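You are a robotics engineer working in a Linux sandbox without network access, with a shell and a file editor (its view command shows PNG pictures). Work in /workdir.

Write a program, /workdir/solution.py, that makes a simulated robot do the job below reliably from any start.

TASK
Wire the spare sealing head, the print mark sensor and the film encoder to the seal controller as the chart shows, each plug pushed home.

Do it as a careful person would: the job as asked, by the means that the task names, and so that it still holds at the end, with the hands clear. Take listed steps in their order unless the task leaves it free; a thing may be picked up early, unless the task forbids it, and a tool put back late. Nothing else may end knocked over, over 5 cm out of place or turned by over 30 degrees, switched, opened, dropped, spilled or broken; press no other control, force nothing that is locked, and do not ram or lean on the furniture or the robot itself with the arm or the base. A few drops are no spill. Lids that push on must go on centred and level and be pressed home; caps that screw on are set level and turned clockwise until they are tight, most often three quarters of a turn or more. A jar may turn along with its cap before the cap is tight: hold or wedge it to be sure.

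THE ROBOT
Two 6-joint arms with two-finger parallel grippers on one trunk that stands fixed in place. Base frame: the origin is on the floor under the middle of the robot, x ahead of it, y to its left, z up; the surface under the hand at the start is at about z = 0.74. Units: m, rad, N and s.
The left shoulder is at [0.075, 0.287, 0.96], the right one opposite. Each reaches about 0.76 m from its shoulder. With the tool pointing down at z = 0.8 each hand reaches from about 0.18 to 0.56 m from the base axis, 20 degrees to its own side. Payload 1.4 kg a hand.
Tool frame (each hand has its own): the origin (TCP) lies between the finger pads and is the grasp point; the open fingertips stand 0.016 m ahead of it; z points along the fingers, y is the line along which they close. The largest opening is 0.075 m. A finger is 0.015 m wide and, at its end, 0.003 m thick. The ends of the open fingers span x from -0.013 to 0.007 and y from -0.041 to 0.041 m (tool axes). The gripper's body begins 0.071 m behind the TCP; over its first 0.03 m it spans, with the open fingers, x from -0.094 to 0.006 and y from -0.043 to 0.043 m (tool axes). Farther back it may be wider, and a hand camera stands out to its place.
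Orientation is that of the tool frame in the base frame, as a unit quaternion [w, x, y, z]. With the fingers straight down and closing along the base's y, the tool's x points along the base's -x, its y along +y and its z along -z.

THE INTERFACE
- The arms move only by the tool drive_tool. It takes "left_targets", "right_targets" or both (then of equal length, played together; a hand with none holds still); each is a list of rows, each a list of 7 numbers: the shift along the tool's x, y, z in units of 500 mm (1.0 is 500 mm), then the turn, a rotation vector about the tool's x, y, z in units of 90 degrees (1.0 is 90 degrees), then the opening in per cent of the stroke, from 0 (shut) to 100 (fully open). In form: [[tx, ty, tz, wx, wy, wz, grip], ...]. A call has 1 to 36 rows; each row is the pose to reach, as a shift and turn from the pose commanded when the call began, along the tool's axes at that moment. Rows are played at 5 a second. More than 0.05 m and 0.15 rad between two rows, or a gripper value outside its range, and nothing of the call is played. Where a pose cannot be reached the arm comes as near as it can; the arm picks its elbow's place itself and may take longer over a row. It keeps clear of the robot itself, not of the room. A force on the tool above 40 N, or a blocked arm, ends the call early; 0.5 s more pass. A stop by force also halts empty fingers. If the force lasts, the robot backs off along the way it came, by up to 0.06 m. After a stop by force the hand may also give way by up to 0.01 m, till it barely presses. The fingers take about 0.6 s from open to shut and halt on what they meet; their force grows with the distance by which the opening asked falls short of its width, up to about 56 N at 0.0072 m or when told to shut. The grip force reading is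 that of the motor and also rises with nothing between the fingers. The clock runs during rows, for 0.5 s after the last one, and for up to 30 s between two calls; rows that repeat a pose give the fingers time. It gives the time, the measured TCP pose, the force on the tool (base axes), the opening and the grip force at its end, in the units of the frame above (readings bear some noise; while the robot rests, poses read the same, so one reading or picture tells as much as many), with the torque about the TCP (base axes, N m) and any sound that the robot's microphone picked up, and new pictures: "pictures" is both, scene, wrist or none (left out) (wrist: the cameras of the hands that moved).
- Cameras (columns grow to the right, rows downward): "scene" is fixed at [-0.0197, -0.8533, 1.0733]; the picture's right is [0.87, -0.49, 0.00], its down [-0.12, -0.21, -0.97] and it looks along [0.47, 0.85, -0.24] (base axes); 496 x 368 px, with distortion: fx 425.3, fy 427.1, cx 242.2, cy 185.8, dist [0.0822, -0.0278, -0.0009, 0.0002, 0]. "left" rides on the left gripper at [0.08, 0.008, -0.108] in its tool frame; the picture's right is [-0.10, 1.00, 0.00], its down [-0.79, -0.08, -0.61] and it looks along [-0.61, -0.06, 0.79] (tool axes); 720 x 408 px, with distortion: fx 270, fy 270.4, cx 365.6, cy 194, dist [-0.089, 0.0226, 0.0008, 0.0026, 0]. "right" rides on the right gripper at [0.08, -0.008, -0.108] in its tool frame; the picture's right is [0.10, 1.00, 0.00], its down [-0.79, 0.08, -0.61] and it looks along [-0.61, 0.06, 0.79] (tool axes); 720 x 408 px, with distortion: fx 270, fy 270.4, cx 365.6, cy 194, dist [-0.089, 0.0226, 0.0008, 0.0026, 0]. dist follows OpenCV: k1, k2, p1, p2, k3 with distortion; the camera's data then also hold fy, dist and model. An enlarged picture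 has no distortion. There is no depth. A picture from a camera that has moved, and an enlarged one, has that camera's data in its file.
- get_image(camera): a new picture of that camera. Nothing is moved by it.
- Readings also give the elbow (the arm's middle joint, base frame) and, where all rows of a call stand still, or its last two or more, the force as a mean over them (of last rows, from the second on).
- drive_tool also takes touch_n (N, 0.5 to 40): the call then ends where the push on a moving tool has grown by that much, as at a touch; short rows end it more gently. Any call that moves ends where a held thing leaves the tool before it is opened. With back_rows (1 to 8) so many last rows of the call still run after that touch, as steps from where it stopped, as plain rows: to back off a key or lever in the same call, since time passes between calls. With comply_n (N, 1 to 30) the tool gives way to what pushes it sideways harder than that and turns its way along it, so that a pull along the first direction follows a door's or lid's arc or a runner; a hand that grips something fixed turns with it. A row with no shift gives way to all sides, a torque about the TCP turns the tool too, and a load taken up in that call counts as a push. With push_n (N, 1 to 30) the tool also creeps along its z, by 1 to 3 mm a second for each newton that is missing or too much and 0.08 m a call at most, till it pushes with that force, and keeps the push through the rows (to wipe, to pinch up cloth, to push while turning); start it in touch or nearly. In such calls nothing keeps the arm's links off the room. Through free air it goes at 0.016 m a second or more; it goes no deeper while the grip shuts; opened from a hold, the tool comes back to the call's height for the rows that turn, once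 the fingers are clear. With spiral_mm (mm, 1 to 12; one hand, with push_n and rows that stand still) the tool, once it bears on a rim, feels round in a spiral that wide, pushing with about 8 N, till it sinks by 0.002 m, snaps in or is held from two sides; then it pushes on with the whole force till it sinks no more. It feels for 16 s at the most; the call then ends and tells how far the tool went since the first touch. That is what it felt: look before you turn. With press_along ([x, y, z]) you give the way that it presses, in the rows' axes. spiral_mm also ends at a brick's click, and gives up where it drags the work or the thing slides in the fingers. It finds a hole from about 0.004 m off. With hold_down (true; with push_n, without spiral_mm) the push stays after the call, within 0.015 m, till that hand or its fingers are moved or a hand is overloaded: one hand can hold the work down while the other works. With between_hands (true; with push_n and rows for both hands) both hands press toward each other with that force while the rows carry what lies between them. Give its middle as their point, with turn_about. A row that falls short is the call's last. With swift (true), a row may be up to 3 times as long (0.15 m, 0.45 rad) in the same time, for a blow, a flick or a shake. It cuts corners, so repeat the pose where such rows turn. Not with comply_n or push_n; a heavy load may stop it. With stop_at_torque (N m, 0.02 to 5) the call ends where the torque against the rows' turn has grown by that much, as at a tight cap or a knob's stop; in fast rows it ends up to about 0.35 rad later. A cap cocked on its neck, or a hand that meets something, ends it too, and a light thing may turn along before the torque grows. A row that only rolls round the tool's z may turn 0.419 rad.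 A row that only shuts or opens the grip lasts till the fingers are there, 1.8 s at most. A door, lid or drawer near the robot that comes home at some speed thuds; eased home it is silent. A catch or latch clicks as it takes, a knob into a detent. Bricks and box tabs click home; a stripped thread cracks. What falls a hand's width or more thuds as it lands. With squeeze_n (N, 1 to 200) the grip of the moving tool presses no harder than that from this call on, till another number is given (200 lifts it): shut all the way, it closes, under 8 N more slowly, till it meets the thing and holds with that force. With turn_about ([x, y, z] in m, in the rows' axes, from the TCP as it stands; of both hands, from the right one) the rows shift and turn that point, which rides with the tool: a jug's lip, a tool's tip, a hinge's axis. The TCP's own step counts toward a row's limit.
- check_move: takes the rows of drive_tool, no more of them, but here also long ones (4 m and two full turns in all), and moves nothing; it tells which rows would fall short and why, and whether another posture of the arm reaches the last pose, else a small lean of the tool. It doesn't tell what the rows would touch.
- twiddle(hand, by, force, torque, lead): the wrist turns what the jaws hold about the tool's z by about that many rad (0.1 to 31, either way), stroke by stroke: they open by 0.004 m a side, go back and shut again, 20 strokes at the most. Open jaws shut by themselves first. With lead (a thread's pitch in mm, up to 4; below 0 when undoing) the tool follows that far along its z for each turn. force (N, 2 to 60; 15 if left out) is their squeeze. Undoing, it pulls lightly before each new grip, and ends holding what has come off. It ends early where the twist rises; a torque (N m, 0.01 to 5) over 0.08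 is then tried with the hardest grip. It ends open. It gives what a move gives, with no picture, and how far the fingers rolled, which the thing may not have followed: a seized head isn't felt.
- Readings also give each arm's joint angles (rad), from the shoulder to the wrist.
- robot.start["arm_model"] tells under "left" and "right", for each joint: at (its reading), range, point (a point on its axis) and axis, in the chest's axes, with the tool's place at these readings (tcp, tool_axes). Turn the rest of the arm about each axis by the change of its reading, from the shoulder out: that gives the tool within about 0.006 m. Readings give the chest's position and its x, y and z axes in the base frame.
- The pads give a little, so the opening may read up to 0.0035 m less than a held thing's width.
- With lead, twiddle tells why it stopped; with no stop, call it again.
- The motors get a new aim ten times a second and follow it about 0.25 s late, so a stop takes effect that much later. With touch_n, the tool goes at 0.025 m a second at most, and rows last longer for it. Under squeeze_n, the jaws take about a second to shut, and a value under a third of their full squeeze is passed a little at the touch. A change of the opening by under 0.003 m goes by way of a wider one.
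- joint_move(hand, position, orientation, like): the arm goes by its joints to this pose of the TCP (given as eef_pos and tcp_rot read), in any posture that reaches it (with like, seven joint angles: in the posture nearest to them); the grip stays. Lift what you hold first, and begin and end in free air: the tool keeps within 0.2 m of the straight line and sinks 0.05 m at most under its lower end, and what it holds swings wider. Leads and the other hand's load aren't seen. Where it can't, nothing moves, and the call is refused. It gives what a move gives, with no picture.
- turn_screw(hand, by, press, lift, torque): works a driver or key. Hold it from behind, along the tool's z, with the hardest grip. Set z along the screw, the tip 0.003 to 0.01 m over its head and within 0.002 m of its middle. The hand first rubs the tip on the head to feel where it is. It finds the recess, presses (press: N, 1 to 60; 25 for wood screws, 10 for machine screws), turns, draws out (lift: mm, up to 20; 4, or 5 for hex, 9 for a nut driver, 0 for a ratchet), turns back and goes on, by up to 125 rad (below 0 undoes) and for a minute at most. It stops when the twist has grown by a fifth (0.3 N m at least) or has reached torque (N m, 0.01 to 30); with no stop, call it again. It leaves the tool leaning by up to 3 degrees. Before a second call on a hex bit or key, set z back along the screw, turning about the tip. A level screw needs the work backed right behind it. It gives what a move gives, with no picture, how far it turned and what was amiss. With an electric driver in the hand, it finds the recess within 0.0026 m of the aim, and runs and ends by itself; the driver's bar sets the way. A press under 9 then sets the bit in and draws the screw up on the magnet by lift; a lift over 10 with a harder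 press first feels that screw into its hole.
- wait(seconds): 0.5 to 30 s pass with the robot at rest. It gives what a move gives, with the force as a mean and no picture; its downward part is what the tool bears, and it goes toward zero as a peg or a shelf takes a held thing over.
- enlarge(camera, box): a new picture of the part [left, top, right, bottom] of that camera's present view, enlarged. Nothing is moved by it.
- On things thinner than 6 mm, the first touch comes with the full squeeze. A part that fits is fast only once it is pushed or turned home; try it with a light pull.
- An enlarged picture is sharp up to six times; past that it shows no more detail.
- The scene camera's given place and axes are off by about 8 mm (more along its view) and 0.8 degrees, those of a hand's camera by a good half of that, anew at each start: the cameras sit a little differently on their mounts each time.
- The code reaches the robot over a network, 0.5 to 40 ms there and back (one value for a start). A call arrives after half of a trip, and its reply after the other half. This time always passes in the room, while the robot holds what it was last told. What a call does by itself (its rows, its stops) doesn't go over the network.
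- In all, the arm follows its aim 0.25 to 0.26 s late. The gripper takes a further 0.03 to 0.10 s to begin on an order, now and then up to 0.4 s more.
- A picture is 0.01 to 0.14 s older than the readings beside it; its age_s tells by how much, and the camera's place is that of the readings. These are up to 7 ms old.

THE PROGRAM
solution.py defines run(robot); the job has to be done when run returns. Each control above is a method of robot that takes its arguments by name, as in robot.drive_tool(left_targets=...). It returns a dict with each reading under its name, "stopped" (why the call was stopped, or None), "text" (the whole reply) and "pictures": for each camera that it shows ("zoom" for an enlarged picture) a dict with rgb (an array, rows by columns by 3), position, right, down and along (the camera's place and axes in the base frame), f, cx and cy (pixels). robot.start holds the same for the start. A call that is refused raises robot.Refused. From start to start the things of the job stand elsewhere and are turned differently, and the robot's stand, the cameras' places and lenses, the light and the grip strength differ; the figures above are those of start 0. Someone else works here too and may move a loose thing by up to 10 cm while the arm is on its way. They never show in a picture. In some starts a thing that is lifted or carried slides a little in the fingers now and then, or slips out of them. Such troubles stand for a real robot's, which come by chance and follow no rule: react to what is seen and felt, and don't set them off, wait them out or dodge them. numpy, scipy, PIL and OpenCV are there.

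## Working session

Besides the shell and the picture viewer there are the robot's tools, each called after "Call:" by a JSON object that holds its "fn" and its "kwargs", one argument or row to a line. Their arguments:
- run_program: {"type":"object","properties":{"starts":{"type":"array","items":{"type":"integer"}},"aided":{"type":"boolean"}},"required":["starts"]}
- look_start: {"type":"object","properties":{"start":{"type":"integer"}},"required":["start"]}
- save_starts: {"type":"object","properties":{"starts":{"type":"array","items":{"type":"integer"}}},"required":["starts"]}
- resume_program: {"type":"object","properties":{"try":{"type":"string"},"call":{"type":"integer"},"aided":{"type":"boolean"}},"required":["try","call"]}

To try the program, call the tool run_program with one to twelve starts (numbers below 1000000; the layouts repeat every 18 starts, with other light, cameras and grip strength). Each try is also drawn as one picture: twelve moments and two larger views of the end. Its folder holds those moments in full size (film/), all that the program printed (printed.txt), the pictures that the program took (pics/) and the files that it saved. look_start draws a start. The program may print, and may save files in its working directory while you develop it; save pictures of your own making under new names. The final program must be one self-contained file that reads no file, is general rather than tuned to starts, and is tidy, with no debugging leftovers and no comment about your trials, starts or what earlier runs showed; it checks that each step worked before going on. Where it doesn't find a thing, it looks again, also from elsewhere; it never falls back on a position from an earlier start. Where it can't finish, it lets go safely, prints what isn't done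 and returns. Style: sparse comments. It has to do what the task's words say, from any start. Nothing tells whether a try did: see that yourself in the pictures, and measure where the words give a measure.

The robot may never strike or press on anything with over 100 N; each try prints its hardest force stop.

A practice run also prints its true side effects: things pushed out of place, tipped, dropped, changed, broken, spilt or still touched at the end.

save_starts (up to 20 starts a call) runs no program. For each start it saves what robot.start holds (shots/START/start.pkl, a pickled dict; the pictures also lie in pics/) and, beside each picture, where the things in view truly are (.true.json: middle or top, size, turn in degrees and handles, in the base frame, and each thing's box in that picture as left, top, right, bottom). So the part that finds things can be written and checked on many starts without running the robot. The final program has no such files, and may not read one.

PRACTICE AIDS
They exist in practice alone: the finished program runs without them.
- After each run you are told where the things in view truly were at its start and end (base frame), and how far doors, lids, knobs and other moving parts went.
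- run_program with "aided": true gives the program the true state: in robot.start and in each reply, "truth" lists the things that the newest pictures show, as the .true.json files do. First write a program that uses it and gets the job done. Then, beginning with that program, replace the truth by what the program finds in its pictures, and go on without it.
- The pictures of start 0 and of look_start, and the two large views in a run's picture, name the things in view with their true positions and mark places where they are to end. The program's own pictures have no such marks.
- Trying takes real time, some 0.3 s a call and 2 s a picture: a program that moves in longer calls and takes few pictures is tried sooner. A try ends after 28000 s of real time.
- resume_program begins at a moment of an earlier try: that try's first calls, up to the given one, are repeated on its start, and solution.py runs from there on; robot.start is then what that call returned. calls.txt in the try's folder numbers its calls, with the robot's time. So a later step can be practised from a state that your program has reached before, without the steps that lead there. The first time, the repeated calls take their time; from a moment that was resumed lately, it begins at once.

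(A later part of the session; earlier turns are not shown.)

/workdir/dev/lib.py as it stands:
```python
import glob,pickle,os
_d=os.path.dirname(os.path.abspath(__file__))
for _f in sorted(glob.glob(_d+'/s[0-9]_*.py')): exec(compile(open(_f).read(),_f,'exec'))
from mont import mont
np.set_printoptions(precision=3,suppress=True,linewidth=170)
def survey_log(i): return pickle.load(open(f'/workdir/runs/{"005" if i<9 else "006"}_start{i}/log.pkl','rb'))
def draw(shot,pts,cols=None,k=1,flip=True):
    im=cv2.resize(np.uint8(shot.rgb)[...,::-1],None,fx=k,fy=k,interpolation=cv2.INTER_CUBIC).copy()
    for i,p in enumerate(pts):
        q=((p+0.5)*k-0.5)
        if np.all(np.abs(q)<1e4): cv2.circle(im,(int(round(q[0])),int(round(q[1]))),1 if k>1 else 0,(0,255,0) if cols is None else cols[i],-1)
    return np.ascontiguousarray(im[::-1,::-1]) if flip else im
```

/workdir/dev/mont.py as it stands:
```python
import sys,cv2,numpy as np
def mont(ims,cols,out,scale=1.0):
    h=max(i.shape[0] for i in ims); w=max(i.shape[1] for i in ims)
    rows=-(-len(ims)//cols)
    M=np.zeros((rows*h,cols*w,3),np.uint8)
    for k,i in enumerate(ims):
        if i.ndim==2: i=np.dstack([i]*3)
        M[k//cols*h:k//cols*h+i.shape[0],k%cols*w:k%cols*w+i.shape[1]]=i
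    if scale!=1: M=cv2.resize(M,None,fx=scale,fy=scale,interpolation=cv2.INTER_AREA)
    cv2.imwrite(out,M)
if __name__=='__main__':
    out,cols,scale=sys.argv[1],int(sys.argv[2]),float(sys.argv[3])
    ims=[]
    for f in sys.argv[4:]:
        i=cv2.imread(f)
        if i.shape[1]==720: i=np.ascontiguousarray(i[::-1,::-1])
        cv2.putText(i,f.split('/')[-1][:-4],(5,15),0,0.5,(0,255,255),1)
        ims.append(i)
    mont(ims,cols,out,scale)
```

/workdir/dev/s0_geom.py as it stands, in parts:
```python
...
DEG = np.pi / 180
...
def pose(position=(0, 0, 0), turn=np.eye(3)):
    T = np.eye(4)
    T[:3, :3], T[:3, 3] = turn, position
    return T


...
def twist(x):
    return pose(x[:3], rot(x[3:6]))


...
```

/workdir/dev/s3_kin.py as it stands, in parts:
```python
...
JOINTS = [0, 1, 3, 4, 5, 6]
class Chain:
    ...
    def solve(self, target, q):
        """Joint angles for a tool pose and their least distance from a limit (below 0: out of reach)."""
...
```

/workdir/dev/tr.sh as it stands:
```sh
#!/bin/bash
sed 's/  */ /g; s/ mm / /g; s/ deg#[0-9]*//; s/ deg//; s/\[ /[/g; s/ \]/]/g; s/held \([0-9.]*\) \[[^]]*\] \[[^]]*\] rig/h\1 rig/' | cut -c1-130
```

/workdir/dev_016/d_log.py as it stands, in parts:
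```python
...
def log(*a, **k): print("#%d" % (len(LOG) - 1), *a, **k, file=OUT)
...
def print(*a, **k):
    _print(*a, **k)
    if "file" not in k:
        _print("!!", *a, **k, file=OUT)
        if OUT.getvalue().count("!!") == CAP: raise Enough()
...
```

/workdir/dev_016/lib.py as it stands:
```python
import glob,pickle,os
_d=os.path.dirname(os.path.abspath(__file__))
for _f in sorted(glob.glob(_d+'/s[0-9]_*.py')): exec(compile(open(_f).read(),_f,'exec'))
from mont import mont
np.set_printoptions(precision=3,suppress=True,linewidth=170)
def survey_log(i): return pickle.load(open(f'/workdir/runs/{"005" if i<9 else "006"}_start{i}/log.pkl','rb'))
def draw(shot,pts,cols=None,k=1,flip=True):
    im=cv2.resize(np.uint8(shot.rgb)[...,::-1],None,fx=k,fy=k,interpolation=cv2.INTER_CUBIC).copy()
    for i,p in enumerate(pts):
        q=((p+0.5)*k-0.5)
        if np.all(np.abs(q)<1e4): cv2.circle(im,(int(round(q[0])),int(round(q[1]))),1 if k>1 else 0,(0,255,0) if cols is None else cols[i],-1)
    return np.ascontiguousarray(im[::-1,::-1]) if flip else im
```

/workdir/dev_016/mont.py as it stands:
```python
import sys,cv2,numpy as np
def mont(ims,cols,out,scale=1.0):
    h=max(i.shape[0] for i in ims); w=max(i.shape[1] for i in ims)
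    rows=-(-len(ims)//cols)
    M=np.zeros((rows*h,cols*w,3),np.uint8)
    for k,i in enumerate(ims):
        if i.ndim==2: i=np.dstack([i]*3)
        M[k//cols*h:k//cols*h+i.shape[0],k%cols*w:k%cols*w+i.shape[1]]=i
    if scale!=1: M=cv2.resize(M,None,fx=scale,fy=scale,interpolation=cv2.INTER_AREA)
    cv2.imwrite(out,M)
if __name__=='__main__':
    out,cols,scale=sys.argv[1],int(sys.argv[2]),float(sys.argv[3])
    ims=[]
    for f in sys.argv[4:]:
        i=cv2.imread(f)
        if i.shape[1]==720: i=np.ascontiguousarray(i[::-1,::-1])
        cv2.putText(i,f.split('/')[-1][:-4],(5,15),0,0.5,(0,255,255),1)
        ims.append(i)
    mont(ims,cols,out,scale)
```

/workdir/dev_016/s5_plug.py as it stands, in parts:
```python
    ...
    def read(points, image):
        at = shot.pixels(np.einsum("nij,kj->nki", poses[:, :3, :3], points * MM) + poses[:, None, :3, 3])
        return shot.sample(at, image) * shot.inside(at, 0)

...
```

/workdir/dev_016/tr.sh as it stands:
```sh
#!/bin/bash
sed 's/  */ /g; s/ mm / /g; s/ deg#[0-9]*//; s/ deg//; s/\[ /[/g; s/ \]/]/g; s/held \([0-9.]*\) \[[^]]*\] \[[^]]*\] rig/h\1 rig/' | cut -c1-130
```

Call:
{"fn": "run_program", "kwargs": {
  "starts": [0,2,4,7,9,12,5,15]
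}}

```text
start 0: the program ran to its end; ended at 524 s after 329 calls; force stops 0; side effects: none; picture: runs/017_start0/film.png
truly, at the start (base frame, m): green probe lead middle [0.413, 0.049, 0.743]; green plug middle [0.4, 0.276, 0.747], turned 4.0 degrees; green plug middle [0.421, -0.178, 0.747], turned -179.0 degrees; red heater lead middle [0.322, 0.066, 0.744]; red plug middle [0.302, 0.294, 0.748], turned 4.0 degrees; red plug middle [0.376, -0.156, 0.748], turned -157.0 degrees; blue encoder lead middle [0.334, -0.174, 0.743]; blue plug middle [0.352, 0.052, 0.747], turned -9.0 degrees; blue plug middle [0.327, -0.401, 0.747], turned 178.0 degrees; yellow eye lead middle [0.434, -0.159, 0.743]; yellow plug middle [0.442, 0.065, 0.747], turned -2.0 degrees; yellow plug middle [0.424, -0.383, 0.747], turned 176.0 degrees
truly, at the end (base frame, m): green probe lead middle [0.35, 0.109, 0.759]; green plug middle [0.46, 0.165, 0.778], turned -90.0 degrees; green plug middle [0.46, 0.045, 0.778], turned -90.0 degrees; red heater lead middle [0.356, 0.104, 0.758]; red plug middle [0.462, 0.235, 0.778], turned -90.0 degrees; red plug middle [0.462, -0.025, 0.778], turned -90.0 degrees; blue encoder lead middle [0.359, -0.235, 0.762]; blue plug middle [0.459, -0.095, 0.778], turned -90.0 degrees; blue plug middle [0.459, -0.375, 0.777], turned -91.0 degrees; yellow eye lead middle [0.34, -0.216, 0.756]; yellow plug middle [0.458, -0.165, 0.778], turned -90.0 degrees; yellow plug middle [0.458, -0.272, 0.778], turned -90.0 degrees
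seated 8 steps 10 t 523 real 1297

start 2: the program ran to its end; ended at 654 s after 406 calls; force stops 0; side effects: none; picture: runs/017_start2/film.png
truly, at the start (base frame, m): green probe lead middle [0.428, 0.039, 0.743]; green plug middle [0.44, 0.265, 0.747], turned -3.0 degrees; green plug middle [0.417, -0.188, 0.747], turned 177.0 degrees; red heater lead middle [0.376, 0.174, 0.743]; red plug middle [0.413, 0.401, 0.748], turned -9.0 degrees; red plug middle [0.34, -0.053, 0.748], turned 171.0 degrees; blue encoder lead middle [0.295, 0.076, 0.743]; blue plug middle [0.288, 0.302, 0.747], turned 2.0 degrees; blue plug middle [0.303, -0.151, 0.747], turned -178.0 degrees; yellow eye lead middle [0.39, -0.084, 0.743]; yellow plug middle [0.361, 0.139, 0.748], turned 7.0 degrees; yellow plug middle [0.418, -0.307, 0.747], turned -173.0 degrees
truly, at the end (base frame, m): green probe lead middle [0.381, 0.14, 0.761]; green plug middle [0.46, 0.265, 0.778], turned -90.0 degrees; green plug middle [0.46, 0.144, 0.778], turned -88.0 degrees; red heater lead middle [0.357, 0.204, 0.757]; red plug middle [0.462, 0.335, 0.778], turned -90.0 degrees; red plug middle [0.462, 0.075, 0.778], turned -89.0 degrees; blue encoder lead middle [0.395, -0.095, 0.772]; blue plug middle [0.459, 0.005, 0.778], turned -90.0 degrees; blue plug middle [0.459, -0.274, 0.778], turned -92.0 degrees; yellow eye lead middle [0.381, -0.056, 0.765]; yellow plug middle [0.458, -0.065, 0.778], turned -91.0 degrees; yellow plug middle [0.458, -0.172, 0.778], turned -90.0 degrees
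Setback: the plug is not where it was seen.
Setback: the plug is not where it was seen.
Setback: the plug is not where it was seen.
seated 8 steps 13 t 653 real 1612

start 4: the program ran to its end; ended at 562 s after 337 calls; force stops 0; side effects: none; picture: runs/017_start4/film.png
truly, at the start (base frame, m): green probe lead middle [0.431, 0.082, 0.743]; green plug middle [0.417, 0.309, 0.747], turned 3.0 degrees; green plug middle [0.431, -0.145, 0.747], turned 171.0 degrees; red heater lead middle [0.312, 0.099, 0.743]; red plug middle [0.287, 0.327, 0.748], turned 6.0 degrees; red plug middle [0.337, -0.13, 0.748], turned -174.0 degrees; blue encoder lead middle [0.278, 0.017, 0.743]; blue plug middle [0.26, 0.243, 0.747], turned 5.0 degrees; blue plug middle [0.295, -0.209, 0.747], turned -175.0 degrees; yellow eye lead middle [0.441, -0.1, 0.744]; yellow plug middle [0.445, 0.124, 0.747], turned 1.0 degrees; yellow plug middle [0.44, -0.325, 0.747], turned 179.0 degrees; wiring chart middle [0.717, -0.021, 0.873], turned -94.0 degrees
truly, at the end (base frame, m): green probe lead middle [0.341, 0.214, 0.756]; green plug middle [0.46, 0.265, 0.778], turned -90.0 degrees; green plug middle [0.46, 0.145, 0.778], turned -90.0 degrees; red heater lead middle [0.356, 0.204, 0.762]; red plug middle [0.463, 0.335, 0.778], turned -90.0 degrees; red plug middle [0.462, 0.075, 0.778], turned -90.0 degrees; blue encoder lead middle [0.359, -0.135, 0.762]; blue plug middle [0.459, 0.005, 0.778], turned -90.0 degrees; blue plug middle [0.459, -0.275, 0.777], turned -90.0 degrees; yellow eye lead middle [0.34, -0.118, 0.756]; yellow plug middle [0.458, -0.065, 0.778], turned -90.0 degrees; yellow plug middle [0.458, -0.172, 0.778], turned -90.0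 degrees
Setback: the plug sits badly in the fingers.
seated 8 steps 11 t 562 real 1373

start 7: the program ran to its end; ended at 669 s after 415 calls; force stops 1, the hardest at 40 N; side effects: eye lead b is still touched; picture: runs/017_start7/film.png
truly, at the start (base frame, m): green probe lead middle [0.475, -0.065, 0.744]; green plug middle [0.478, 0.16, 0.747], turned 1.0 degrees; green plug middle [0.479, -0.29, 0.747], turned 180.0 degrees; red heater lead middle [0.387, 0.097, 0.743]; red plug middle [0.408, 0.325, 0.748], turned -15.0 degrees; red plug middle [0.378, -0.132, 0.748], turned 176.0 degrees; blue encoder lead middle [0.449, 0.025, 0.743]; blue plug middle [0.417, 0.249, 0.747], turned 3.0 degrees; blue plug middle [0.488, -0.197, 0.748], turned -168.0 degrees; yellow eye lead middle [0.407, -0.079, 0.743]; yellow plug middle [0.398, 0.146, 0.747], turned 2.0 degrees; yellow plug middle [0.416, -0.303, 0.747], turned -178.0 degrees
truly, at the end (base frame, m): green probe lead middle [0.393, 0.171, 0.757]; green plug middle [0.51, 0.215, 0.778], turned -90.0 degrees; green plug middle [0.51, 0.095, 0.778], turned -90.0 degrees; red heater lead middle [0.406, 0.154, 0.758]; red plug middle [0.512, 0.285, 0.778], turned -90.0 degrees; red plug middle [0.512, 0.025, 0.778], turned -90.0 degrees; blue encoder lead middle [0.408, -0.189, 0.75]; blue plug middle [0.509, -0.045, 0.778], turned -90.0 degrees; blue plug middle [0.413, -0.407, 0.747], turned -178.0 degrees; yellow eye lead middle [0.401, -0.289, 0.766]; yellow plug middle [0.507, -0.116, 0.778], turned -87.0 degrees; yellow plug middle [0.363, -0.507, 0.789], turned 177.0 degrees
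Setback: the plug sits badly in the fingers.
Setback: the fingers did not close on the plug alone.
Setback: the plug sits badly in the fingers.
Setback: the plug sits badly in the fingers.
seated 6 steps 12 t 668 real 1555

start 9: the program ran to its end; ended at 629 s after 382 calls; force stops 0; side effects: none; picture: runs/017_start9/film.png
truly, at the start (base frame, m): green probe lead middle [0.416, 0.059, 0.744]; green plug middle [0.414, 0.284, 0.747], turned 1.0 degrees; green plug middle [0.41, -0.165, 0.747], turned 179.0 degrees; red heater lead middle [0.346, 0.098, 0.743]; red plug middle [0.35, 0.328, 0.748], turned -1.0 degrees; red plug middle [0.341, -0.131, 0.748], turned 179.0 degrees; blue encoder lead middle [0.306, -0.214, 0.743]; blue plug middle [0.268, 0.009, 0.747], turned 10.0 degrees; blue plug middle [0.344, -0.438, 0.747], turned -170.0 degrees; yellow eye lead middle [0.424, -0.05, 0.744]; yellow plug middle [0.399, 0.17, 0.748], turned 12.0 degrees; yellow plug middle [0.445, -0.273, 0.747], turned -177.0 degrees
truly, at the end (base frame, m): green probe lead middle [0.341, 0.124, 0.756]; green plug middle [0.46, 0.165, 0.778], turned -90.0 degrees; green plug middle [0.459, 0.045, 0.778], turned -90.0 degrees; red heater lead middle [0.355, 0.104, 0.761]; red plug middle [0.462, 0.235, 0.778], turned -90.0 degrees; red plug middle [0.462, -0.025, 0.778], turned -90.0 degrees; blue encoder lead middle [0.36, -0.236, 0.762]; blue plug middle [0.459, -0.095, 0.778], turned -90.0 degrees; blue plug middle [0.459, -0.375, 0.778], turned -90.0 degrees; yellow eye lead middle [0.34, -0.215, 0.756]; yellow plug middle [0.458, -0.165, 0.778], turned -90.0 degrees; yellow plug middle [0.458, -0.272, 0.778], turned -90.0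 degrees
seated 8 steps 12 t 628 real 1488

start 12: the program ran to its end; ended at 601 s after 360 calls; force stops 0; side effects: none; picture: runs/017_start12/film.png
truly, at the start (base frame, m): green probe lead middle [0.477, -0.014, 0.743]; green plug middle [0.476, 0.211, 0.747], turned 0.0 degrees; green plug middle [0.471, -0.238, 0.747], turned 176.0 degrees; red heater lead middle [0.405, 0.041, 0.743]; red plug middle [0.415, 0.27, 0.748], turned -3.0 degrees; red plug middle [0.395, -0.188, 0.748], turned 177.0 degrees; blue encoder lead middle [0.34, -0.116, 0.743]; blue plug middle [0.311, 0.109, 0.747], turned 7.0 degrees; blue plug middle [0.37, -0.34, 0.747], turned -173.0 degrees; yellow eye lead middle [0.486, -0.152, 0.743]; yellow plug middle [0.496, 0.071, 0.747], turned -3.0 degrees; yellow plug middle [0.481, -0.375, 0.747], turned 177.0 degrees
truly, at the end (base frame, m): green probe lead middle [0.392, 0.115, 0.756]; green plug middle [0.51, 0.165, 0.778], turned -90.0 degrees; green plug middle [0.51, 0.045, 0.778], turned -90.0 degrees; red heater lead middle [0.406, 0.105, 0.758]; red plug middle [0.512, 0.235, 0.778], turned -90.0 degrees; red plug middle [0.512, -0.025, 0.778], turned -90.0 degrees; blue encoder lead middle [0.41, -0.236, 0.762]; blue plug middle [0.509, -0.095, 0.778], turned -90.0 degrees; blue plug middle [0.509, -0.375, 0.778], turned -90.0 degrees; yellow eye lead middle [0.39, -0.215, 0.756]; yellow plug middle [0.508, -0.165, 0.778], turned -90.0 degrees; yellow plug middle [0.508, -0.272, 0.778], turned -90.0 degrees
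seated 8 steps 11 t 601 real 1425

start 5: the program ran to its end; ended at 681 s after 442 calls; force stops 0; side effects: none; picture: runs/017_start5/film.png
truly, at the start (base frame, m): green probe lead middle [0.451, 0.033, 0.744]; green plug middle [0.408, 0.255, 0.747], turned 9.0 degrees; green plug middle [0.48, -0.189, 0.747], turned -178.0 degrees; red heater lead middle [0.368, 0.103, 0.743]; red plug middle [0.339, 0.331, 0.748], turned 7.0 degrees; red plug middle [0.397, -0.125, 0.748], turned -173.0 degrees; blue encoder lead middle [0.327, -0.097, 0.743]; blue plug middle [0.341, 0.129, 0.747], turned -3.0 degrees; blue plug middle [0.314, -0.323, 0.747], turned 177.0 degrees; yellow eye lead middle [0.442, -0.082, 0.743]; yellow plug middle [0.501, 0.132, 0.747], turned -25.0 degrees; yellow plug middle [0.425, -0.306, 0.747], turned 178.0 degrees
truly, at the end (base frame, m): green probe lead middle [0.405, 0.128, 0.758]; green plug middle [0.51, 0.215, 0.778], turned -90.0 degrees; green plug middle [0.51, 0.095, 0.778], turned -90.0 degrees; red heater lead middle [0.406, 0.154, 0.761]; red plug middle [0.512, 0.285, 0.778], turned -90.0 degrees; red plug middle [0.512, 0.025, 0.778], turned -90.0 degrees; blue encoder lead middle [0.409, -0.186, 0.762]; blue plug middle [0.509, -0.045, 0.778], turned -90.0 degrees; blue plug middle [0.509, -0.325, 0.777], turned -90.0 degrees; yellow eye lead middle [0.39, -0.166, 0.756]; yellow plug middle [0.508, -0.115, 0.778], turned -90.0 degrees; yellow plug middle [0.508, -0.222, 0.778], turned -90.0 degrees
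Setback: the plug cannot be brought before its socket.
Setback: the plug sits badly in the fingers.
seated 8 steps 13 t 681 real 1603

start 15: the program ran to its end; ended at 578 s after 370 calls; force stops 0; side effects: none; picture: runs/017_start15/film.png
truly, at the start (base frame, m): green probe lead middle [0.462, -0.11, 0.743]; green plug middle [0.463, 0.116, 0.747], turned 0.0 degrees; green plug middle [0.461, -0.337, 0.747], turned 180.0 degrees; red heater lead middle [0.374, -0.019, 0.743]; red plug middle [0.404, 0.208, 0.748], turned -5.0 degrees; red plug middle [0.337, -0.246, 0.748], turned 170.0 degrees; blue encoder lead middle [0.314, -0.119, 0.743]; blue plug middle [0.311, 0.107, 0.747], turned 1.0 degrees; blue plug middle [0.316, -0.346, 0.747], turned -179.0 degrees; yellow eye lead middle [0.407, -0.102, 0.743]; yellow plug middle [0.418, 0.12, 0.747], turned 4.0 degrees; yellow plug middle [0.391, -0.325, 0.747], turned 179.0 degrees
truly, at the end (base frame, m): green probe lead middle [0.395, 0.108, 0.757]; green plug middle [0.51, 0.165, 0.778], turned -90.0 degrees; green plug middle [0.51, 0.045, 0.778], turned -90.0 degrees; red heater lead middle [0.405, 0.104, 0.762]; red plug middle [0.512, 0.235, 0.778], turned -90.0 degrees; red plug middle [0.512, -0.025, 0.778], turned -90.0 degrees; blue encoder lead middle [0.41, -0.236, 0.762]; blue plug middle [0.509, -0.095, 0.778], turned -90.0 degrees; blue plug middle [0.509, -0.375, 0.778], turned -90.0 degrees; yellow eye lead middle [0.39, -0.216, 0.756]; yellow plug middle [0.507, -0.165, 0.778], turned -91.0 degrees; yellow plug middle [0.508, -0.272, 0.778], turned -90.0 degrees
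seated 8 steps 10 t 578 real 1425
```

```bash
cd /workdir && for s in 7 2; do echo "== $s"; grep -E "STEP|survey|grip|!!|trouble|width|hold " runs/017_start$s/trace.txt | dev/tr.sh | awk '/ hold /{last=$0;next} /!!/{print last} {print}' | cut -c1-125; done
```

```text
== 7
#18 survey y(107,-295,-84) y(126,160,90) b(107,262,90) g(46,172,84) r(116,335,72) r(147,-118,-96) g(45,-280,-90) b(37,-186,-7
#18 STEP draw_out ('green', 'blue') t=47
#21 grip 1.2 right y0 l9 t30 H32
#23 width -1.0
#27 grip 0.6 left y-12 l0 t30 35
#30 width -1.0
#43 survey y(107,-294,-84) y(125,159,84) b(99,-81,90) g(94,84,-84) r(147,-118,-96) b(82,-532,-72) g(88,536,78) 
#49 survey y(125,160,90) b(99,-82,90) g(94,85,-84) y(107,-295,-90) r(146,-119,-96) b(81,-532,-72) g(88,537,78) 
#55 survey y(125,160,90) b(98,-82,90) y(108,-294,-90) g(93,85,-84) r(145,-119,-96) g(89,533,78) b(84,-531,-72) 
#55 STEP connect 105 t=155
#58 grip 0.0 left y0 l0 t30 32
#61 width -1.0
#64 held 0.74 [-4. 0.3 1.] [-0.6 1.3 0.3] hold [-22.3 -0.2 9.9] [0.6 -1.3 -0.3] room 1.1
!! Setback: the plug sits badly in the fingers.
#71 survey y(107,-295,-84) y(126,158,90) b(99,-81,90) r(145,-118,-90) g(75,29,-66) b(82,-533,-72) g(93,478,78) r(120,334,78) 
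#71 STEP connect 105 t=180
#74 grip 0.0 left y0 l0 t30 32
#77 width -1.0
#170 survey y(126,158,90) y(107,-295,-84) b(98,-81,90) r(147,-118,-96) b(82,-532,-72) g(93,476,84) 
#176 survey y(126,160,90) b(99,-82,90) y(107,-295,-90) r(146,-117,-96) b(82,-532,-72) g(93,476,84) 
#182 survey y(126,160,90) b(98,-82,90) y(108,-292,-90) g(93,475,84) b(84,-529,-72) r(145,-117,-96) 
#182 STEP connect 35 t=329
#186 grip 0.0 left y0 l0 t30 50
#189 width -1.0
#221 survey y(107,-295,-84) y(126,158,90) b(98,-81,90) b(82,-533,-72) g(93,478,84) 
#227 survey y(126,158,90) b(99,-82,90) y(107,-295,-90) b(82,-532,-72) g(93,478,84) 
#233 survey y(126,159,90) y(107,-293,-90) b(98,-82,90) g(93,475,84) b(83,-531,-72) 
#233 STEP connect 225 t=420
#236 grip 0.0 left y0 l0 t30 32
#239 width -1.0
#267 survey y(107,-295,-84) y(125,158,90) b(99,-81,90) b(83,-531,-72) r(120,335,66) 
#267 STEP connect 295 t=461
#270 grip 0.0 left y0 l0 t30 50
#273 width -1.0
#297 survey y(108,-295,-84) y(125,158,90) b(99,-81,90) b(82,-533,-72) 
#297 STEP draw_out yellow t=505
#300 grip 0.9 right y0 l0 t30 31
#302 width -1.1
#310 survey y(137,-89,78) y(158,-538,-72) b(98,-82,90) b(84,-536,-78) 
#310 STEP connect -35 t=533
#313 grip 0.0 right y0 l0 t30 32
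#316 width -1.0
#338 survey y(135,-89,78) y(158,-538,-72) b(109,-411,-78) 
#338 STEP connect -105 t=572
#341 grip 0.5 right y-12 l0 t30 34
#344 trouble ['stopped in row 1 (right hand): the force on the tool passed its limit at 40 N (the readings are from after the
#344 width 1.7
#322 hold [-24.4 0.1 9.6] [-0.2 -0.9 -1.4] room 2.8
!! Setback: the fingers did not close on the plug alone.
#349 survey y(132,-75,72) b(110,-405,-84) y(160,-525,-84) 
#349 STEP connect -105 t=590
#352 grip 0.9 right y0 l0 t30 H31
#355 width -1.1
#390 survey y(163,-482,-90) b(110,-397,-84) 
#390 STEP connect -212 t=632
#393 grip 0.0 right y0 l0 t30 31
#396 width -1.1
#399 held 0.61 [-3.5 -0.3 0.6] [0.4 0.1 -1.] hold [-22.5 0. 10.3] [-0.4 -0.1 1.] room 0.7
!! Setback: the plug sits badly in the fingers.
#406 survey y(148,-502,-90) b(110,-397,-84) 
#406 STEP connect -212 t=655
#409 grip 0.0 right y0 l0 t30 31
#412 width -1.1
#415 held 0.63 [-3.3 -0.3 0.8] [-0.9 -0.6 -0.7] hold [-22.6 -0.1 10.4] [0.9 0.6 0.7] room 0.4
!! Setback: the plug sits badly in the fingers.
== 2
#18 survey b(182,263,90) b(170,-191,-84) y(111,99,96) g(56,-228,-90) y(55,-349,-78) r(130,-90,-90) g(31,223,84) r(56,356,78) 
#18 STEP draw_out ('red', 'yellow') t=46
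#21 grip 0.0 right y0 l0 t30 31
#24 width -1.0
#28 grip 0.0 left y0 l0 t30 50
#30 width -1.0
#43 survey b(170,-190,-84) b(186,262,90) g(57,-227,-90) y(75,-80,84) y(79,-532,-66) r(119,86,-72) g(34,225,84) r(161,537,78) 
#43 STEP connect 105 t=107

!! Setback: the plug is not where it was seen.
#52 survey b(186,261,90) b(171,-190,-84) y(75,-79,84) g(56,-228,-90) y(80,-532,-66) r(120,86,-72) g(34,225,84) r(161,537,78) 
#52 STEP connect 105 t=137

!! Setback: the plug is not where it was seen.
#61 survey b(170,-190,-84) b(186,261,90) y(75,-80,84) y(80,-532,-66) g(57,-228,-90) r(119,86,-72) g(34,225,84) r(162,537,78) 
#61 STEP connect 105 t=167

!! Setback: the plug is not where it was seen.
#70 survey b(170,-190,-84) b(186,262,90) g(57,-228,-90) y(75,-81,84) y(80,-532,-66) r(119,86,-72) g(34,225,84) r(162,537,78) 
#70 STEP connect 35 t=198
#73 grip 0.0 left y0 l0 t30 50
#75 width -1.0
#96 survey b(186,262,90) b(171,-191,-84) y(75,-80,84) g(57,-228,-90) r(165,403,90) y(80,-532,-66) g(34,226,84) 
#96 STEP connect 225 t=245
#99 grip 0.3 left y0 l-9 t30 32
#102 width -0.9
#126 survey b(186,262,90) b(170,-190,-84) y(75,-80,84) r(166,402,90) g(52,-167,-84) y(80,-532,-66) 
#126 STEP connect 295 t=295
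#129 grip 0.0 left y0 l0 t30 50
#131 width -1.2
#154 survey b(170,-190,-84) b(186,263,90) y(75,-79,84) g(52,-167,-84) y(80,-532,-66) 
#154 STEP draw_out blue t=341
#157 grip 1.0 right y12 l0 t10 35
#159 width -0.9
#167 survey b(197,-78,90) y(75,-80,84) b(157,-530,-66) y(80,-532,-66) g(52,-167,-84) 
#167 STEP connect -105 t=374
#170 grip 0.9 right y0 l0 t30 H31
#173 width -1.3
#223 survey b(197,-81,90) y(91,-484,-72) g(52,-166,-84) b(157,-530,-66) 
#223 STEP connect -35 t=442
#226 grip 0.0 right y0 l0 t30 32
#228 width -0.9
#249 survey b(177,-405,-84) y(91,-484,-72) g(52,-166,-84) 
#249 STEP connect -212 t=482
#252 grip 0.0 right y0 l0 t30 31
#255 width -1.0
#276 survey b(196,-334,-66) g(52,-167,-84) 
#276 STEP connect -314.7 t=519
#279 grip 0.3 right y0 l-9 t30 32
#281 width -1.2
#317 survey g(53,-166,-84) 
#317 STEP connect 105 t=565
#321 grip 0.7 left y12 l9 t30 35
#324 width -1.2
```

```bash
cd /workdir && for s in 4 5; do echo "== $s"; grep -B9 "!!" runs/017_start$s/trace.txt | dev/tr.sh; done
```

```text
== 4
#29 down miss [-0.8 -0.5 -2.7]
#31 width -1.1
#44 survey b(214,202,96) r(187,283,96) y(100,-83,90) b(176,-248,-78) g(91,76,-84) r(137,-167,-78) y(83,-536,-72) g(78,532,72) 
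#44 STEP connect 105 t=108
#47 close 0.64 1 [-1.9 -1.1 -1.6] [0.3 -0. -1.6]
#47 grip 0.0 left y0 l0 t30 32
#48 down miss [-1. -0.2 -3.1]
#50 width -0.9
#53 held 0.79 [-3.5 0.5 1.2] [-0.1 1. 1.2] hold [-22.7 -0.1 9.8] [0.2 -1.1 -1.2] room 1.2
!! Setback: the plug sits badly in the fingers.
== 5
#25 width -0.9
#28 held 0.69 [0.6 0.2 1.] [-0.7 0.6 1.] hold [-26.7 0.1 10.2] [0.7 -0.6 -1.] room 5.0
#31 h0.60 rig 570 tip [-14. -1.8 -1.] [-0.7 0. -0.2]
#31 hold [-26.5 -0. 10.1] [0.7 -0.8 -0.9] room 4.9
#38 h0.59 rig 591 tip [-6. -3.9 -7.5] [-0.6 0.4 -0.2]
#45 h0.59 rig 577 tip [-3. -0.2 1.8] [0.1 -0.2 -0.3]
#50 h0.55 rig 587 tip [-4.7 -1.3 0.] [-0.2 -0.1 -0.3]
#57 h0.57 rig 579 tip [-7.7 -2.9 -9.4] [-0.6 0.6 0.2]
#64 h0.62 rig 583 tip [-4.9 -1.1 -3.2] [-0. -0.2 -0.1]
!! Setback: the plug cannot be brought before its socket.
--
#322 survey b(209,-84,90) b(153,-533,-72) y(89,-485,-72) 
#322 STEP connect -35 t=525
#325 close 0.68 1 [-1.6 1.7 -0.3] [0.1 0.5 0.4]
#325 grip 0.0 right y0 l0 t30 32
#326 down miss [-1.6 0.3 -3.]
#328 width -0.9
#331 held 0.73 [-0.7 -0.1 1.4] [-0.5 1. 0.2] hold [-25.4 0.1 9.1] [0.5 -1. -0.2] room 4.1
#334 h0.65 rig 459 tip [-15. 2.3 6.5] [0.5 -13.6 1.]
#334 hold [-24.5 -0. 13.2] [-0.4 12.5 -1.] room -2.6
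!! Setback: the plug sits badly in the fingers.
```

```bash
cd /workdir/dev && cat > t26.py <<'E'
from lib import *
import sys
run,n,a,b=sys.argv[1],sys.argv[2],int(sys.argv[3]),int(sys.argv[4])
L=pickle.load(open(f'/workdir/runs/{run}/log.pkl','rb'))
def T_of(o):
    w,x,y,z=o[n+'_tcp_rot']; return pose(o[n+'_eef_pos'],Rotation.from_quat([x,y,z,w]).as_matrix())
ch=Chain(L[0][2]['arm_model'][n],pose(L[0][2]['chest position']))
cmd=T_of(L[0][2]); ref=None
for i,(name,k,o) in enumerate(L[:b+1]):
    if name!='drive_tool' or n+'_targets' not in k: continue
    r=np.array(k[n+'_targets'][-1]); cmd=cmd@twist(np.r_[r[:3]*0.5,r[3:6]*np.pi/2]); T=T_of(o)
    if o['stopped']: cmd=T
    if i>=a:
        q=np.array(o[n+'_joint angles'])[JOINTS]
        if ref is None: ref=cmd[:3,3].copy(); q0=ch.solve(cmd,q)[0]
        print(i,len(k[n+'_targets']),'cmd',((cmd[:3,3]-ref)*1e3).round(1),'read',((T[:3,3]-ref)*1e3).round(1),'qc',((ch.solve(cmd,q)[0]-q0)/DEG).round(1),'q',((ch.solve(T,q)[0]-q0)/DEG).round(1),'F',np.round(o[n+'_force'],0))
E
python t26.py 017_start5 left 29 63 | sed 's/  */ /g; s/\[ /[/g; s/ \]/]/g'; sed -n '/#71 STEP/,/#170 survey/p' ../runs/017_start7/trace.txt | ./tr.sh
```

```text
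#71 STEP connect 105 t=180
#74 close 0.80 1 [-5.2 -0.1 0.3] [-0.5 2.2 -0.5]
#74 grip 0.0 left y0 l0 t30 32
#75 down miss [-0.3 -0.1 -2.7]
#77 width -1.0
#80 held 0.74 [-1.6 0.1 -1.7] [-0. 2. -0.3] hold [-24.9 -0.2 12.3] [0. -1.9 0.3] room 4.7
#83 h0.66 rig 500 tip [-19.6 -1.6 1.2] [0.1 0.3 -0.6]
#83 hold [-24.9 -0.3 12.3] [-0.1 -2. 0.4] room 4.7
#87 h0.63 rig 589 tip [-3.3 -0.8 0.8] [0. -0.1 0.]
#94 h0.66 rig 578 tip [-2.6 1.6 0.3] [0. -0.1 0.2]
#101 h0.69 rig 588 tip [-1.5 0.7 1.9] [0.1 -0.2 0.1]
#108 h0.66 rig 590 tip [-2.9 -2.3 1.5] [-0.4 -0.1 -0.4]
#114 h0.69 rig 588 tip [-3.8 0.1 0.3] [0.1 -0.1 -0.]
#116 press [3.5] tip 0.2 
#117 press [6] tip 1.1 
#118 press [9] tip 2.7 
#120 press [0] tip -12.2 
#123 h0.70 rig 609 tip [-16.6 2.3 -3.8] [0.1 0.6 -0.2]
#123 hold [-24.2 -0.1 12.] [-0.4 -2.2 0.4] room 4.1
#129 h0.64 rig 530 tip [-2.6 -1.6 1.4] [-0.1 -0.1 -0.]
#133 h0.60 rig 586 tip [-3.6 0.6 0.2] [-0. -0.2 0.1]
#135 press [3.5] tip 0.0 
#136 press [6] tip 0.7 
#137 press [9] tip 1.4 
#139 press [0] tip -14.6 
#142 h0.68 rig 602 tip [-15.6 3.2 -5.] [0.4 0.8 -0.1]
#142 hold [-24.3 -0.1 12.] [-0.4 -2.1 0.3] room 4.2
#149 h0.62 rig 586 tip [-3.8 -2.8 0.5] [0.2 -0. -0.5]
#154 h0.59 rig 596 tip [-3.7 0. -0.4] [-0.1 0.2 0.3]
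#156 press [3.5] tip 1.5 
#157 press [6] tip 4.7 
#158 press [9] tip 9.3 
#159 press [12, 20, 20, 20, 0] tip 8.4 
#161 h0.59 rig 572 tip [9.3 0. -0.] [-0.4 0.5 -0.2]
#163 press [12, 24, 24, 24, 0] tip 11.9 snap
#165 h0.59 rig 548 tip [12.9 0.1 0.8] [-1. -1.1 0.]
#170 survey y(126,158,90) y(107,-295,-84) b(98,-81,90) r(147,-118,-96) b(82,-532,-72) g(93,476,84) 
```

```bash
cd /workdir/dev && python t26.py 017_start5 right 29 63 | sed 's/  */ /g; s/\[ /[/g; s/ \]/]/g'; echo; python t26.py 017_start7 left 81 118 | sed 's/  */ /g; s/\[ /[/g; s/ \]/]/g'
```

```text
29 15 cmd [0. 0. 0.] read [0.8 0. 1.7] qc [0. 0. 0. 0. 0. 0.] q [0. -0.1 -0.1 0.1 0.3 0.4] F [-0. -1. 0.]
32 1 cmd [8. 1.4 1.1] read [9.4 0.3 2.1] qc [-0.7 1.3 -2.7 0.6 -0.7 -0.7] q [-0.7 1.3 -2.8 0.7 -0.3 -0.5] F [-2. -3. 1.]
33 1 cmd [9.1 2.4 1.5] read [10.9 2.1 3.7] qc [-0.7 1.6 -3.3 0.8 -0.8 -0.7] q [-0.9 1.6 -3.7 1. -0.9 -0.8] F [1. 2. 0.]
34 1 cmd [8.8 1.6 0.3] read [9.1 0.4 -0.2] qc [-0.6 1.6 -3. 0.6 -0.3 -0.4] q [-0.7 1.7 -3.1 0.9 -0.4 -0.7] F [-1. -1. -0.]
35 1 cmd [10.7 2.4 2.9] read [9.9 3.1 4.3] qc [-0.7 1.6 -3.4 0.7 -0.3 -0.4] q [-0.6 1.8 -4.2 1.5 -0.4 -0.6] F [-1. -2. -0.]
36 1 cmd [11.9 0.5 1.] read [8.9 -1.5 -4.4] qc [-0.9 1.5 -2.8 0.2 -0.2 -0.3] q [-0.8 1.6 -2. -0.1 -0.1 -0.5] F [-1. -1. 1.]
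39 1 cmd [11.7 4.1 8.5] read [9.9 2. 4.8] qc [-0.7 0.9 -3.3 0.6 -0.3 -0.2] q [-0.7 1.1 -3.1 0.8 -0.6 -0.5] F [-1. -1. 0.]
40 1 cmd [12.3 4.4 6.5] read [12. 4.7 8.5] qc [-0.6 1.4 -3.6 0.5 0. -0.3] q [-0.6 1.4 -4.2 1.1 -0. -0.2] F [1. 3. 0.]
41 1 cmd [10.7 1.9 0.8] read [10.1 1.1 1.2] qc [-0.7 1.5 -2.9 0.1 -0.2 -0.7] q [-0.7 1.7 -3.4 0.9 -0.2 -0.5] F [0. 1. 0.]
42 1 cmd [11.5 2.9 2.3] read [11.6 2.4 4.7] qc [-0.7 1.5 -3.1 0. -0.2 -0.8] q [-0.7 1.5 -3.6 0.8 -0.3 -0.6] F [-1. -2. -0.]
43 1 cmd [10.8 2.7 0.3] read [11.5 2.8 4.3] qc [-0.6 1.7 -3. 0. -0.2 -0.8] q [-0.7 1.6 -3.8 0.9 -0.3 -0.6] F [-0. 0. -0.]
46 1 cmd [7.8 2.6 -1.5] read [6.4 -0.2 -5.4] qc [-0.4 1.3 -2. -0.5 -0.3 -0.9] q [-0.5 1.6 -1.8 -0.1 -0.3 -0.7] F [-3. -4. -1.]
47 1 cmd [11.4 5.5 6.5] read [10.8 3.6 4.4] qc [-0.5 1.2 -3.3 0. -0.4 -1.] q [-0.6 1.3 -3.1 0.2 -0.2 -0.9] F [1. 3. -0.]
48 1 cmd [10.7 4.7 4.7] read [9.6 2.4 2.8] qc [-0.6 1.4 -3.4 0.3 -0.6 -0.9] q [-0.6 1.3 -2.9 0.4 -0.5 -0.8] F [0. 2. -0.]
51 1 cmd [9.4 5.7 4.7] read [8.6 3.1 0.4] qc [-0.5 1.2 -2.9 -0. -0.8 -1.] q [-0.5 1.2 -2.2 -0.4 -0.4 -0.8] F [1. 1. -0.]
52 1 cmd [10.8 6. 7.2] read [10.3 4. 6.6] qc [-0.6 1.4 -3.9 0.7 -1. -1.3] q [-0.7 1.2 -3.5 0.7 -0.9 -1.1] F [-2. -2. -0.]
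53 1 cmd [10.4 5.4 3.4] read [10.4 4.3 4.9] qc [-0.6 1.6 -3.6 0.2 -0.8 -1.3] q [-0.7 1.2 -3. 0.1 -0.9 -1.1] F [0. -0. 0.]
54 1 cmd [10.5 4.4 1.4] read [10.6 5. 5.2] qc [-0.6 2. -3.8 0.5 -0.6 -1.3] q [-0.6 2.2 -5.3 2. -0.6 -0.9] F [-0. -1. -0.]
55 1 cmd [10.3 2.6 -1.2] read [7.8 0.2 -5.8] qc [-0.7 1.3 -1.9 -1. -0.7 -1.5] q [-0.7 1.8 -2.1 -0.3 -0.6 -1.3] F [1. 1. -1.]
58 1 cmd [11.6 5.3 8.] read [9.8 2.1 1.7] qc [-0.6 0.6 -2.5 -0.6 -0.6 -1.2] q [-0.7 1.3 -2.7 0.1 -0.8 -1.3] F [-1. -1. -1.]
59 1 cmd [12.7 6.1 9.7] read [11.1 4.1 5.7] qc [-0.6 0.8 -3.1 -0.3 -0.4 -1.2] q [-0.7 1.2 -3.2 0.2 -0.7 -1.4] F [-1. -0. -0.]
60 1 cmd [12.5 4.9 7.3] read [11.3 4. 6.] qc [-0.6 1. -3.1 -0.2 -0.2 -1.1] q [-0.6 1.3 -3.4 0.4 -0.3 -1.] F [-0. -0. 0.]
61 1 cmd [12.7 3.8 4.6] read [12.2 3.7 6.5] qc [-0.7 1.4 -3.2 -0.1 -0.4 -1.4] q [-0.7 1.3 -3.7 0.5 -0.4 -1.4] F [0. 1. -0.]
62 1 cmd [11.9 2.9 1.4] read [10.7 1.7 -0.5] qc [-0.8 1.6 -3. -0.2 -0.6 -1.3] q [-0.7 1.3 -2. -0.9 -0.3 -1.3] F [1. 0. 0.]

81 13 cmd [0. 0. 0.] read [-4. 1.1 0.7] qc [0. 0. 0. 0. 0. 0.] q [0.1 -0.6 0.8 0.1 -0.1 0.] F [0. 0. 1.]
84 1 cmd [13.5 1.1 -1.3] read [12.2 0.8 0.3] qc [-0.9 2. -3.1 0.7 -0.1 -0.3] q [-0.9 1.6 -2.7 0.6 -0.2 -0.4] F [-1. 1. 1.]
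85 1 cmd [13.3 2.8 -1.8] read [13. 1.9 -0.4] qc [-1.1 2.1 -3.3 1.1 -0.2 -0.5] q [-1. 1.8 -2.9 0.8 -0.2 -0.3] F [-0. 0. 0.]
88 1 cmd [10.5 3.6 -2.4] read [11. 3.5 -2.2] qc [-1.1 1.7 -2.5 0.8 -0.2 -0.4] q [-1. 1.7 -2.5 0.7 -0.1 -0.4] F [2. -1. 1.]
89 1 cmd [12. 3.1 -0.9] read [9.7 3.8 -3.1] qc [-1.1 1.7 -2.8 1. -0.4 -0.5] q [-1. 1.7 -2.4 0.8 -0.1 -0.5] F [0. 1. 0.]
90 1 cmd [14.8 2.3 1.6] read [13.1 1. 1.3] qc [-1.3 1.7 -3.3 1.1 -0.5 -0.5] q [-1. 1.6 -3.2 1.2 -0.5 -0.5] F [2. -1. -1.]
91 1 cmd [14.7 4.2 -0.3] read [14.1 2.6 0.3] qc [-1.4 1.8 -3.1 0.8 -0.3 -0.5] q [-1.3 1.8 -3.2 1. -0.6 -0.5] F [1. -0. 0.]
92 1 cmd [13.5 4.5 -1.2] read [13.7 3.6 -0.5] qc [-1.3 1.8 -2.9 0.8 -0.1 -0.6] q [-1.3 1.8 -3. 0.9 -0.4 -0.6] F [0. -1. -0.]
95 1 cmd [10.1 3. -1.5] read [10.5 3.6 -3.] qc [-0.9 1.5 -2.3 0.6 -0.1 -0.4] q [-1.1 1.7 -2.3 0.5 -0.3 -0.5] F [0. 0. 0.]
96 1 cmd [12.2 1.8 1.2] read [10.2 3.3 -2.] qc [-0.9 1.4 -2.8 0.9 -0. -0.4] q [-1. 1.7 -2.7 1.1 -0.1 -0.4] F [2. -2. -0.]
97 1 cmd [14.5 0.9 3.] read [11.4 3. -1.1] qc [-1. 1.4 -3. 0.7 -0.2 -0.5] q [-1. 1.6 -2.7 0.8 -0.3 -0.5] F [-0. -0. -0.]
98 1 cmd [16.1 0.2 3.9] read [13.6 1.6 1.] qc [-1. 1.5 -3.3 0.7 -0.3 -0.5] q [-1. 1.7 -3.2 1.1 -0.2 -0.4] F [-1. 1. 0.]
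99 1 cmd [15.6 1. 2.6] read [14.4 1.8 1.2] qc [-1.1 1.5 -3.1 0.5 -0.4 -0.7] q [-1.1 1.7 -3.2 0.9 -0.3 -0.5] F [0. -0. 1.]
102 1 cmd [11.1 0.4 0.7] read [10.7 0.5 -1.7] qc [-0.9 1.2 -2.1 0.1 -0.5 -0.5] q [-0.9 1.7 -2.5 0.5 -0.7 -0.6] F [2. -1. -1.]
103 1 cmd [12.7 1.3 2.] read [11.2 2. -1.5] qc [-0.9 1.2 -2.4 0.3 -0.2 -0.3] q [-0.9 1.6 -2.4 0.4 -0.2 -0.3] F [-0. 1. -0.]
104 1 cmd [13.8 0.6 3.1] read [11.6 1.9 -0.9] qc [-1. 1.2 -2.8 0.6 -0.4 -0.5] q [-0.9 1.6 -2.6 0.6 -0.2 -0.3] F [-0. 0. -0.]
105 1 cmd [15.1 0. 3.7] read [13.6 0.7 1.] qc [-1.1 1.4 -3.1 0.7 -0.6 -0.6] q [-0.9 1.7 -3.2 0.9 -0.2 -0.4] F [-1. -0. 0.]
106 1 cmd [14.3 0.6 2.2] read [13.8 0.5 0.6] qc [-1.1 1.4 -2.9 0.5 -0.8 -0.8] q [-1.1 1.6 -3. 0.5 -0.9 -0.8] F [0. 1. -0.]
109 1 cmd [11.1 2.6 0.7] read [11.3 2.6 -1.6] qc [-1. 1.2 -2.1 0.3 -0.3 -0.4] q [-1.1 1.6 -2.4 0.4 -0.4 -0.6] F [1. 0. 1.]
110 1 cmd [12.6 2.6 1.9] read [11.7 2.9 -1.5] qc [-1.1 1.2 -2.5 0.6 -0.3 -0.3] q [-1.2 1.6 -2.4 0.4 -0.5 -0.4] F [0. -0. -0.]
111 1 cmd [13.7 2.2 3.] read [11.3 2.4 -1.1] qc [-1.1 1.2 -2.8 0.8 -0.2 -0.5] q [-1.1 1.6 -2.5 0.6 -0.5 -0.4] F [1. -0. -1.]
112 1 cmd [15.7 2.4 3.8] read [12.8 2.6 -0.6] qc [-1.2 1.4 -3.2 0.9 -0.1 -0.6] q [-1.2 1.7 -2.8 0.7 -0.5 -0.6] F [-0. -0. -1.]
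115 1 cmd [22.6 2.2 3.8] read [16.2 3. 2.9] qc [-1.6 2.5 -5.2 1.7 -0.3 -1.] q [-1.5 1.9 -4.2 2. -0.7 -1.] F [-2. -0. 0.]
116 2 cmd [39.1 -0.8 13.4] read [16.9 2.8 2.2] qc [-1.9 1.9 -4.9 -2.5 0.5 -0.7] q [-1.5 1.8 -3.6 1.1 -0.7 -0.9] F [-1. -1. -0.]
117 2 cmd [54.9 -2.6 24.4] read [17.8 2.8 2.] qc [-2.3 1.7 -5.7 -5. 1.3 -0.8] q [-1.6 1.9 -3.8 1.1 -0.8 -0.8] F [-6. 1. -1.]
118 2 cmd [73.4 -4.2 38.6] read [19.4 2.9 1.3] qc [-2.7 1.5 -6.7 -8.1 2.3 -0.8] q [-1.7 2.2 -4.2 1. -0.9 -0.8] F [-8. 2. -1.]
```

```bash
cd /workdir && ls dev; grep -l spiral dev/*.py; grep -l spiral runs/*/*.py runs/*/printed.txt 2>/dev/null | head; python - <<'E'
import pickle,glob
for f in sorted(glob.glob('/workdir/runs/*/log.pkl')):
    try: L=pickle.load(open(f,'rb'))
    except Exception as e: continue
    n=[(i,k) for i,(a,k,o) in enumerate(L) if 'spiral_mm' in k or 'push_n' in k]
    if n:
        print(f,len(n))
        for i,k in n[:4]: print('  ',i,{a:b for a,b in k.items() if not a.endswith('targets')},[l for l in L[i][2]['text'].split('\n') if not l.startswith(('left_','right_','time','chest'))][:3])
E
```

```text
base.py
build.sh
cal0.pkl
d_log.py
e1.py
e2.py
e3.py
e4.py
e5.py
e6.py
e7.py
e8.py
e9.py
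e_common.py
est0.pkl
est1.pkl
est10.pkl
est11.pkl
est12.pkl
est13.pkl
est14.pkl
est15.pkl
est16.pkl
est17.pkl
est2.pkl
est3.pkl
est4.pkl
est5.pkl
est6.pkl
est7.pkl
est8.pkl
est9.pkl
lib.py
mont.py
mount0.pkl
mount1.pkl
mount10.pkl
mount11.pkl
mount12.pkl
mount13.pkl
mount14.pkl
mount15.pkl
mount16.pkl
mount17.pkl
mount2.pkl
mount3.pkl
mount4.pkl
mount5.pkl
mount6.pkl
mount7.pkl
mount8.pkl
mount9.pkl
pv.py
rect.py
replay.py
rig0.pkl
rig1.pkl
s0_geom.py
s1_shot.py
s2_rig.py
s3_kin.py
s4_fingers.py
s5_plug.py
s6_hand.py
s7_grip.py
s8_job.py
t1.py
t10.py
t11.py
t12.py
t13.py
t14.py
t15.py
t16.py
t17.py
t18.py
t19.py
t2.py
t20.py
t21.py
t22.py
t23.py
t24.py
t25.py
t26.py
t3.py
t4.py
t5.py
t6.py
t7.py
t8.py
t9.py
tr.sh
```

```bash
cd /workdir/dev && cat > stat.py <<'E'
import glob,re,sys,numpy as np,collections
rows=[]
for f in sorted(sum((glob.glob(f'/workdir/runs/{p}_*/trace.txt') for p in sys.argv[1:]),[])):
    t=open(f).read()
    for blk in re.split(r'(?=#\d+ STEP)',t)[1:]:
        if 'STEP connect' not in blk.split('\n')[0] or 'press' not in blk: continue
        blk=blk.split('inspect')[0]
        h=re.search(r'hold \[\s*(\S+)\s+(\S+)\s+([-\d.]+)\s*\].*room (\S+)',blk)
        w=blk.split('\n')[0]; y=re.search(r'(-?[\d.]+),?\)? t=',w).group(1)
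        c={'105':'g','225':'g','35':'r','295':'r','-35':'b','-314.7':'b'}.get(y,'y')
        last=None; ent=[]
        for l in blk.split('\n'):
            m=re.search(r'rig \d+ tip \[\s*(\S+)\s+(\S+)\s+([-\d.]+)\s*\]',l)
            if m: last=[float(v) for v in m.groups()]
            m=re.search(r'press \[9\] tip (\S+)',l)
            if m: ent.append((last,float(m.group(1))))
        n=[int(v) for v in re.findall(r'^#(\d+)',blk,re.M)]
        rows.append((f.split('/')[3],c,ent,len(re.findall(r'press \[12',blk)),n[-1]-n[0],float(h.group(1)),float(h.group(3)),float(h.group(4))))
for c in 'grby':
    R=[r for r in rows if r[1]==c]; E=[e for r in R for e in r[2]]
    print(c,len(R),'entries',len(E),'failed',sum(e[1]<4 for e in E),'strokes',collections.Counter(r[3] for r in R).most_common(),'calls',np.percentile([r[4] for r in R],[50,90,100]),'hold x',np.percentile([r[5] for r in R],[0,10,50,90,100]),'z',np.percentile([r[6] for r in R],[0,50,100]),'room',np.percentile([r[7] for r in R],[0,10,50]))
    print('   failed:',[(r[0][4:],e[0],e[1]) for r in R for e in r[2] if e[1]<4])
E
mv stat.py stats.py; python stats.py 015 016 017
```

```text
g 34 entries 43 failed 9 strokes [(1, 30), (2, 3), (0, 1)] calls [ 37.   65.8 111. ] hold x [-30.5  -27.94 -26.15 -23.86 -23.5 ] z [ 6.5  10.75 19.3 ] room [1.8  2.46 4.7 ]
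   failed: [('start7', [-4.9, 0.0, -0.1], 2.0), ('start7', [-3.7, 0.1, 0.7], 1.8), ('start7', [-5.0, -0.0, 0.2], 1.4), ('start9', [-2.6, -0.4, 0.4], 1.6), ('start2', [-3.7, -0.1, -0.1], 3.0), ('start2', [-3.3, 0.3, 0.9], 3.4), ('start5', [-4.3, -0.6, -0.1], 1.2), ('start7', [-3.8, 0.1, 0.3], 2.7), ('start7', [-3.6, 0.6, 0.2], 1.4)]
r 33 entries 36 failed 0 strokes [(1, 29), (2, 3), (3, 1)] calls [ 31.   44.8 106. ] hold x [-34.8  -28.88 -25.7  -24.34 -23.7 ] z [ 8.8 10.6 17.2] room [2.  2.8 4.3]
   failed: []
b 33 entries 43 failed 12 strokes [(1, 31), (0, 2)] calls [ 31.   59.6 101. ] hold x [-28.4  -27.18 -25.7  -24.34 -23.  ] z [ 9.2 11.2 14.4] room [1.5  2.54 4.  ]
   failed: [('start4', [-3.6, 0.7, -0.2], 2.0), ('start4', [-1.9, 0.7, 1.0], 1.9), ('start4', [-2.2, -1.3, -0.1], 2.8), ('start4', [-5.2, -0.2, -0.4], 1.2), ('start4', [-3.3, 0.5, 1.3], 0.2), ('start4', [-3.4, 0.2, 0.1], -0.5), ('start8', [-3.9, 0.2, 0.5], 3.3), ('start12', [-3.1, -0.7, -0.0], 3.5), ('start9', [-4.8, 0.1, 0.1], 3.1), ('start15', [-4.0, -0.5, -0.5], 2.6), ('start15', [-4.7, 0.2, 1.1], 3.0), ('start2', [-5.8, 0.3, 0.3], 2.9)]
y 37 entries 47 failed 13 strokes [(1, 32), (0, 4), (4, 1)] calls [31.  73.4 94. ] hold x [-38.7  -27.96 -25.7  -24.92 -23.8 ] z [ 7.7 10.8 16.8] room [2.4 3.  4.2]
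   failed: [('start4', [-3.3, 0.4, 0.6], 2.8), ('start4', [-4.3, 0.7, 0.6], 2.9), ('start4', [-5.3, -0.5, -0.3], 2.7), ('start4', [-3.5, -0.5, 0.6], 2.5), ('start4', [-2.9, 0.1, 0.2], 2.9), ('start4', [-4.4, 0.0, -0.8], 2.4), ('start4', [-4.7, 0.1, 0.4], 2.6), ('start4', [-3.9, 0.0, 0.8], 2.3), ('start4', [-2.9, 0.2, 0.2], 1.6), ('start4', [-5.5, -0.2, -0.8], 2.4), ('start4', [-4.4, -0.2, 0.5], 2.2), ('start4', [-4.7, -1.2, 0.0], 2.8), ('start2', [-4.3, 0.2, -0.7], 3.0)]
```

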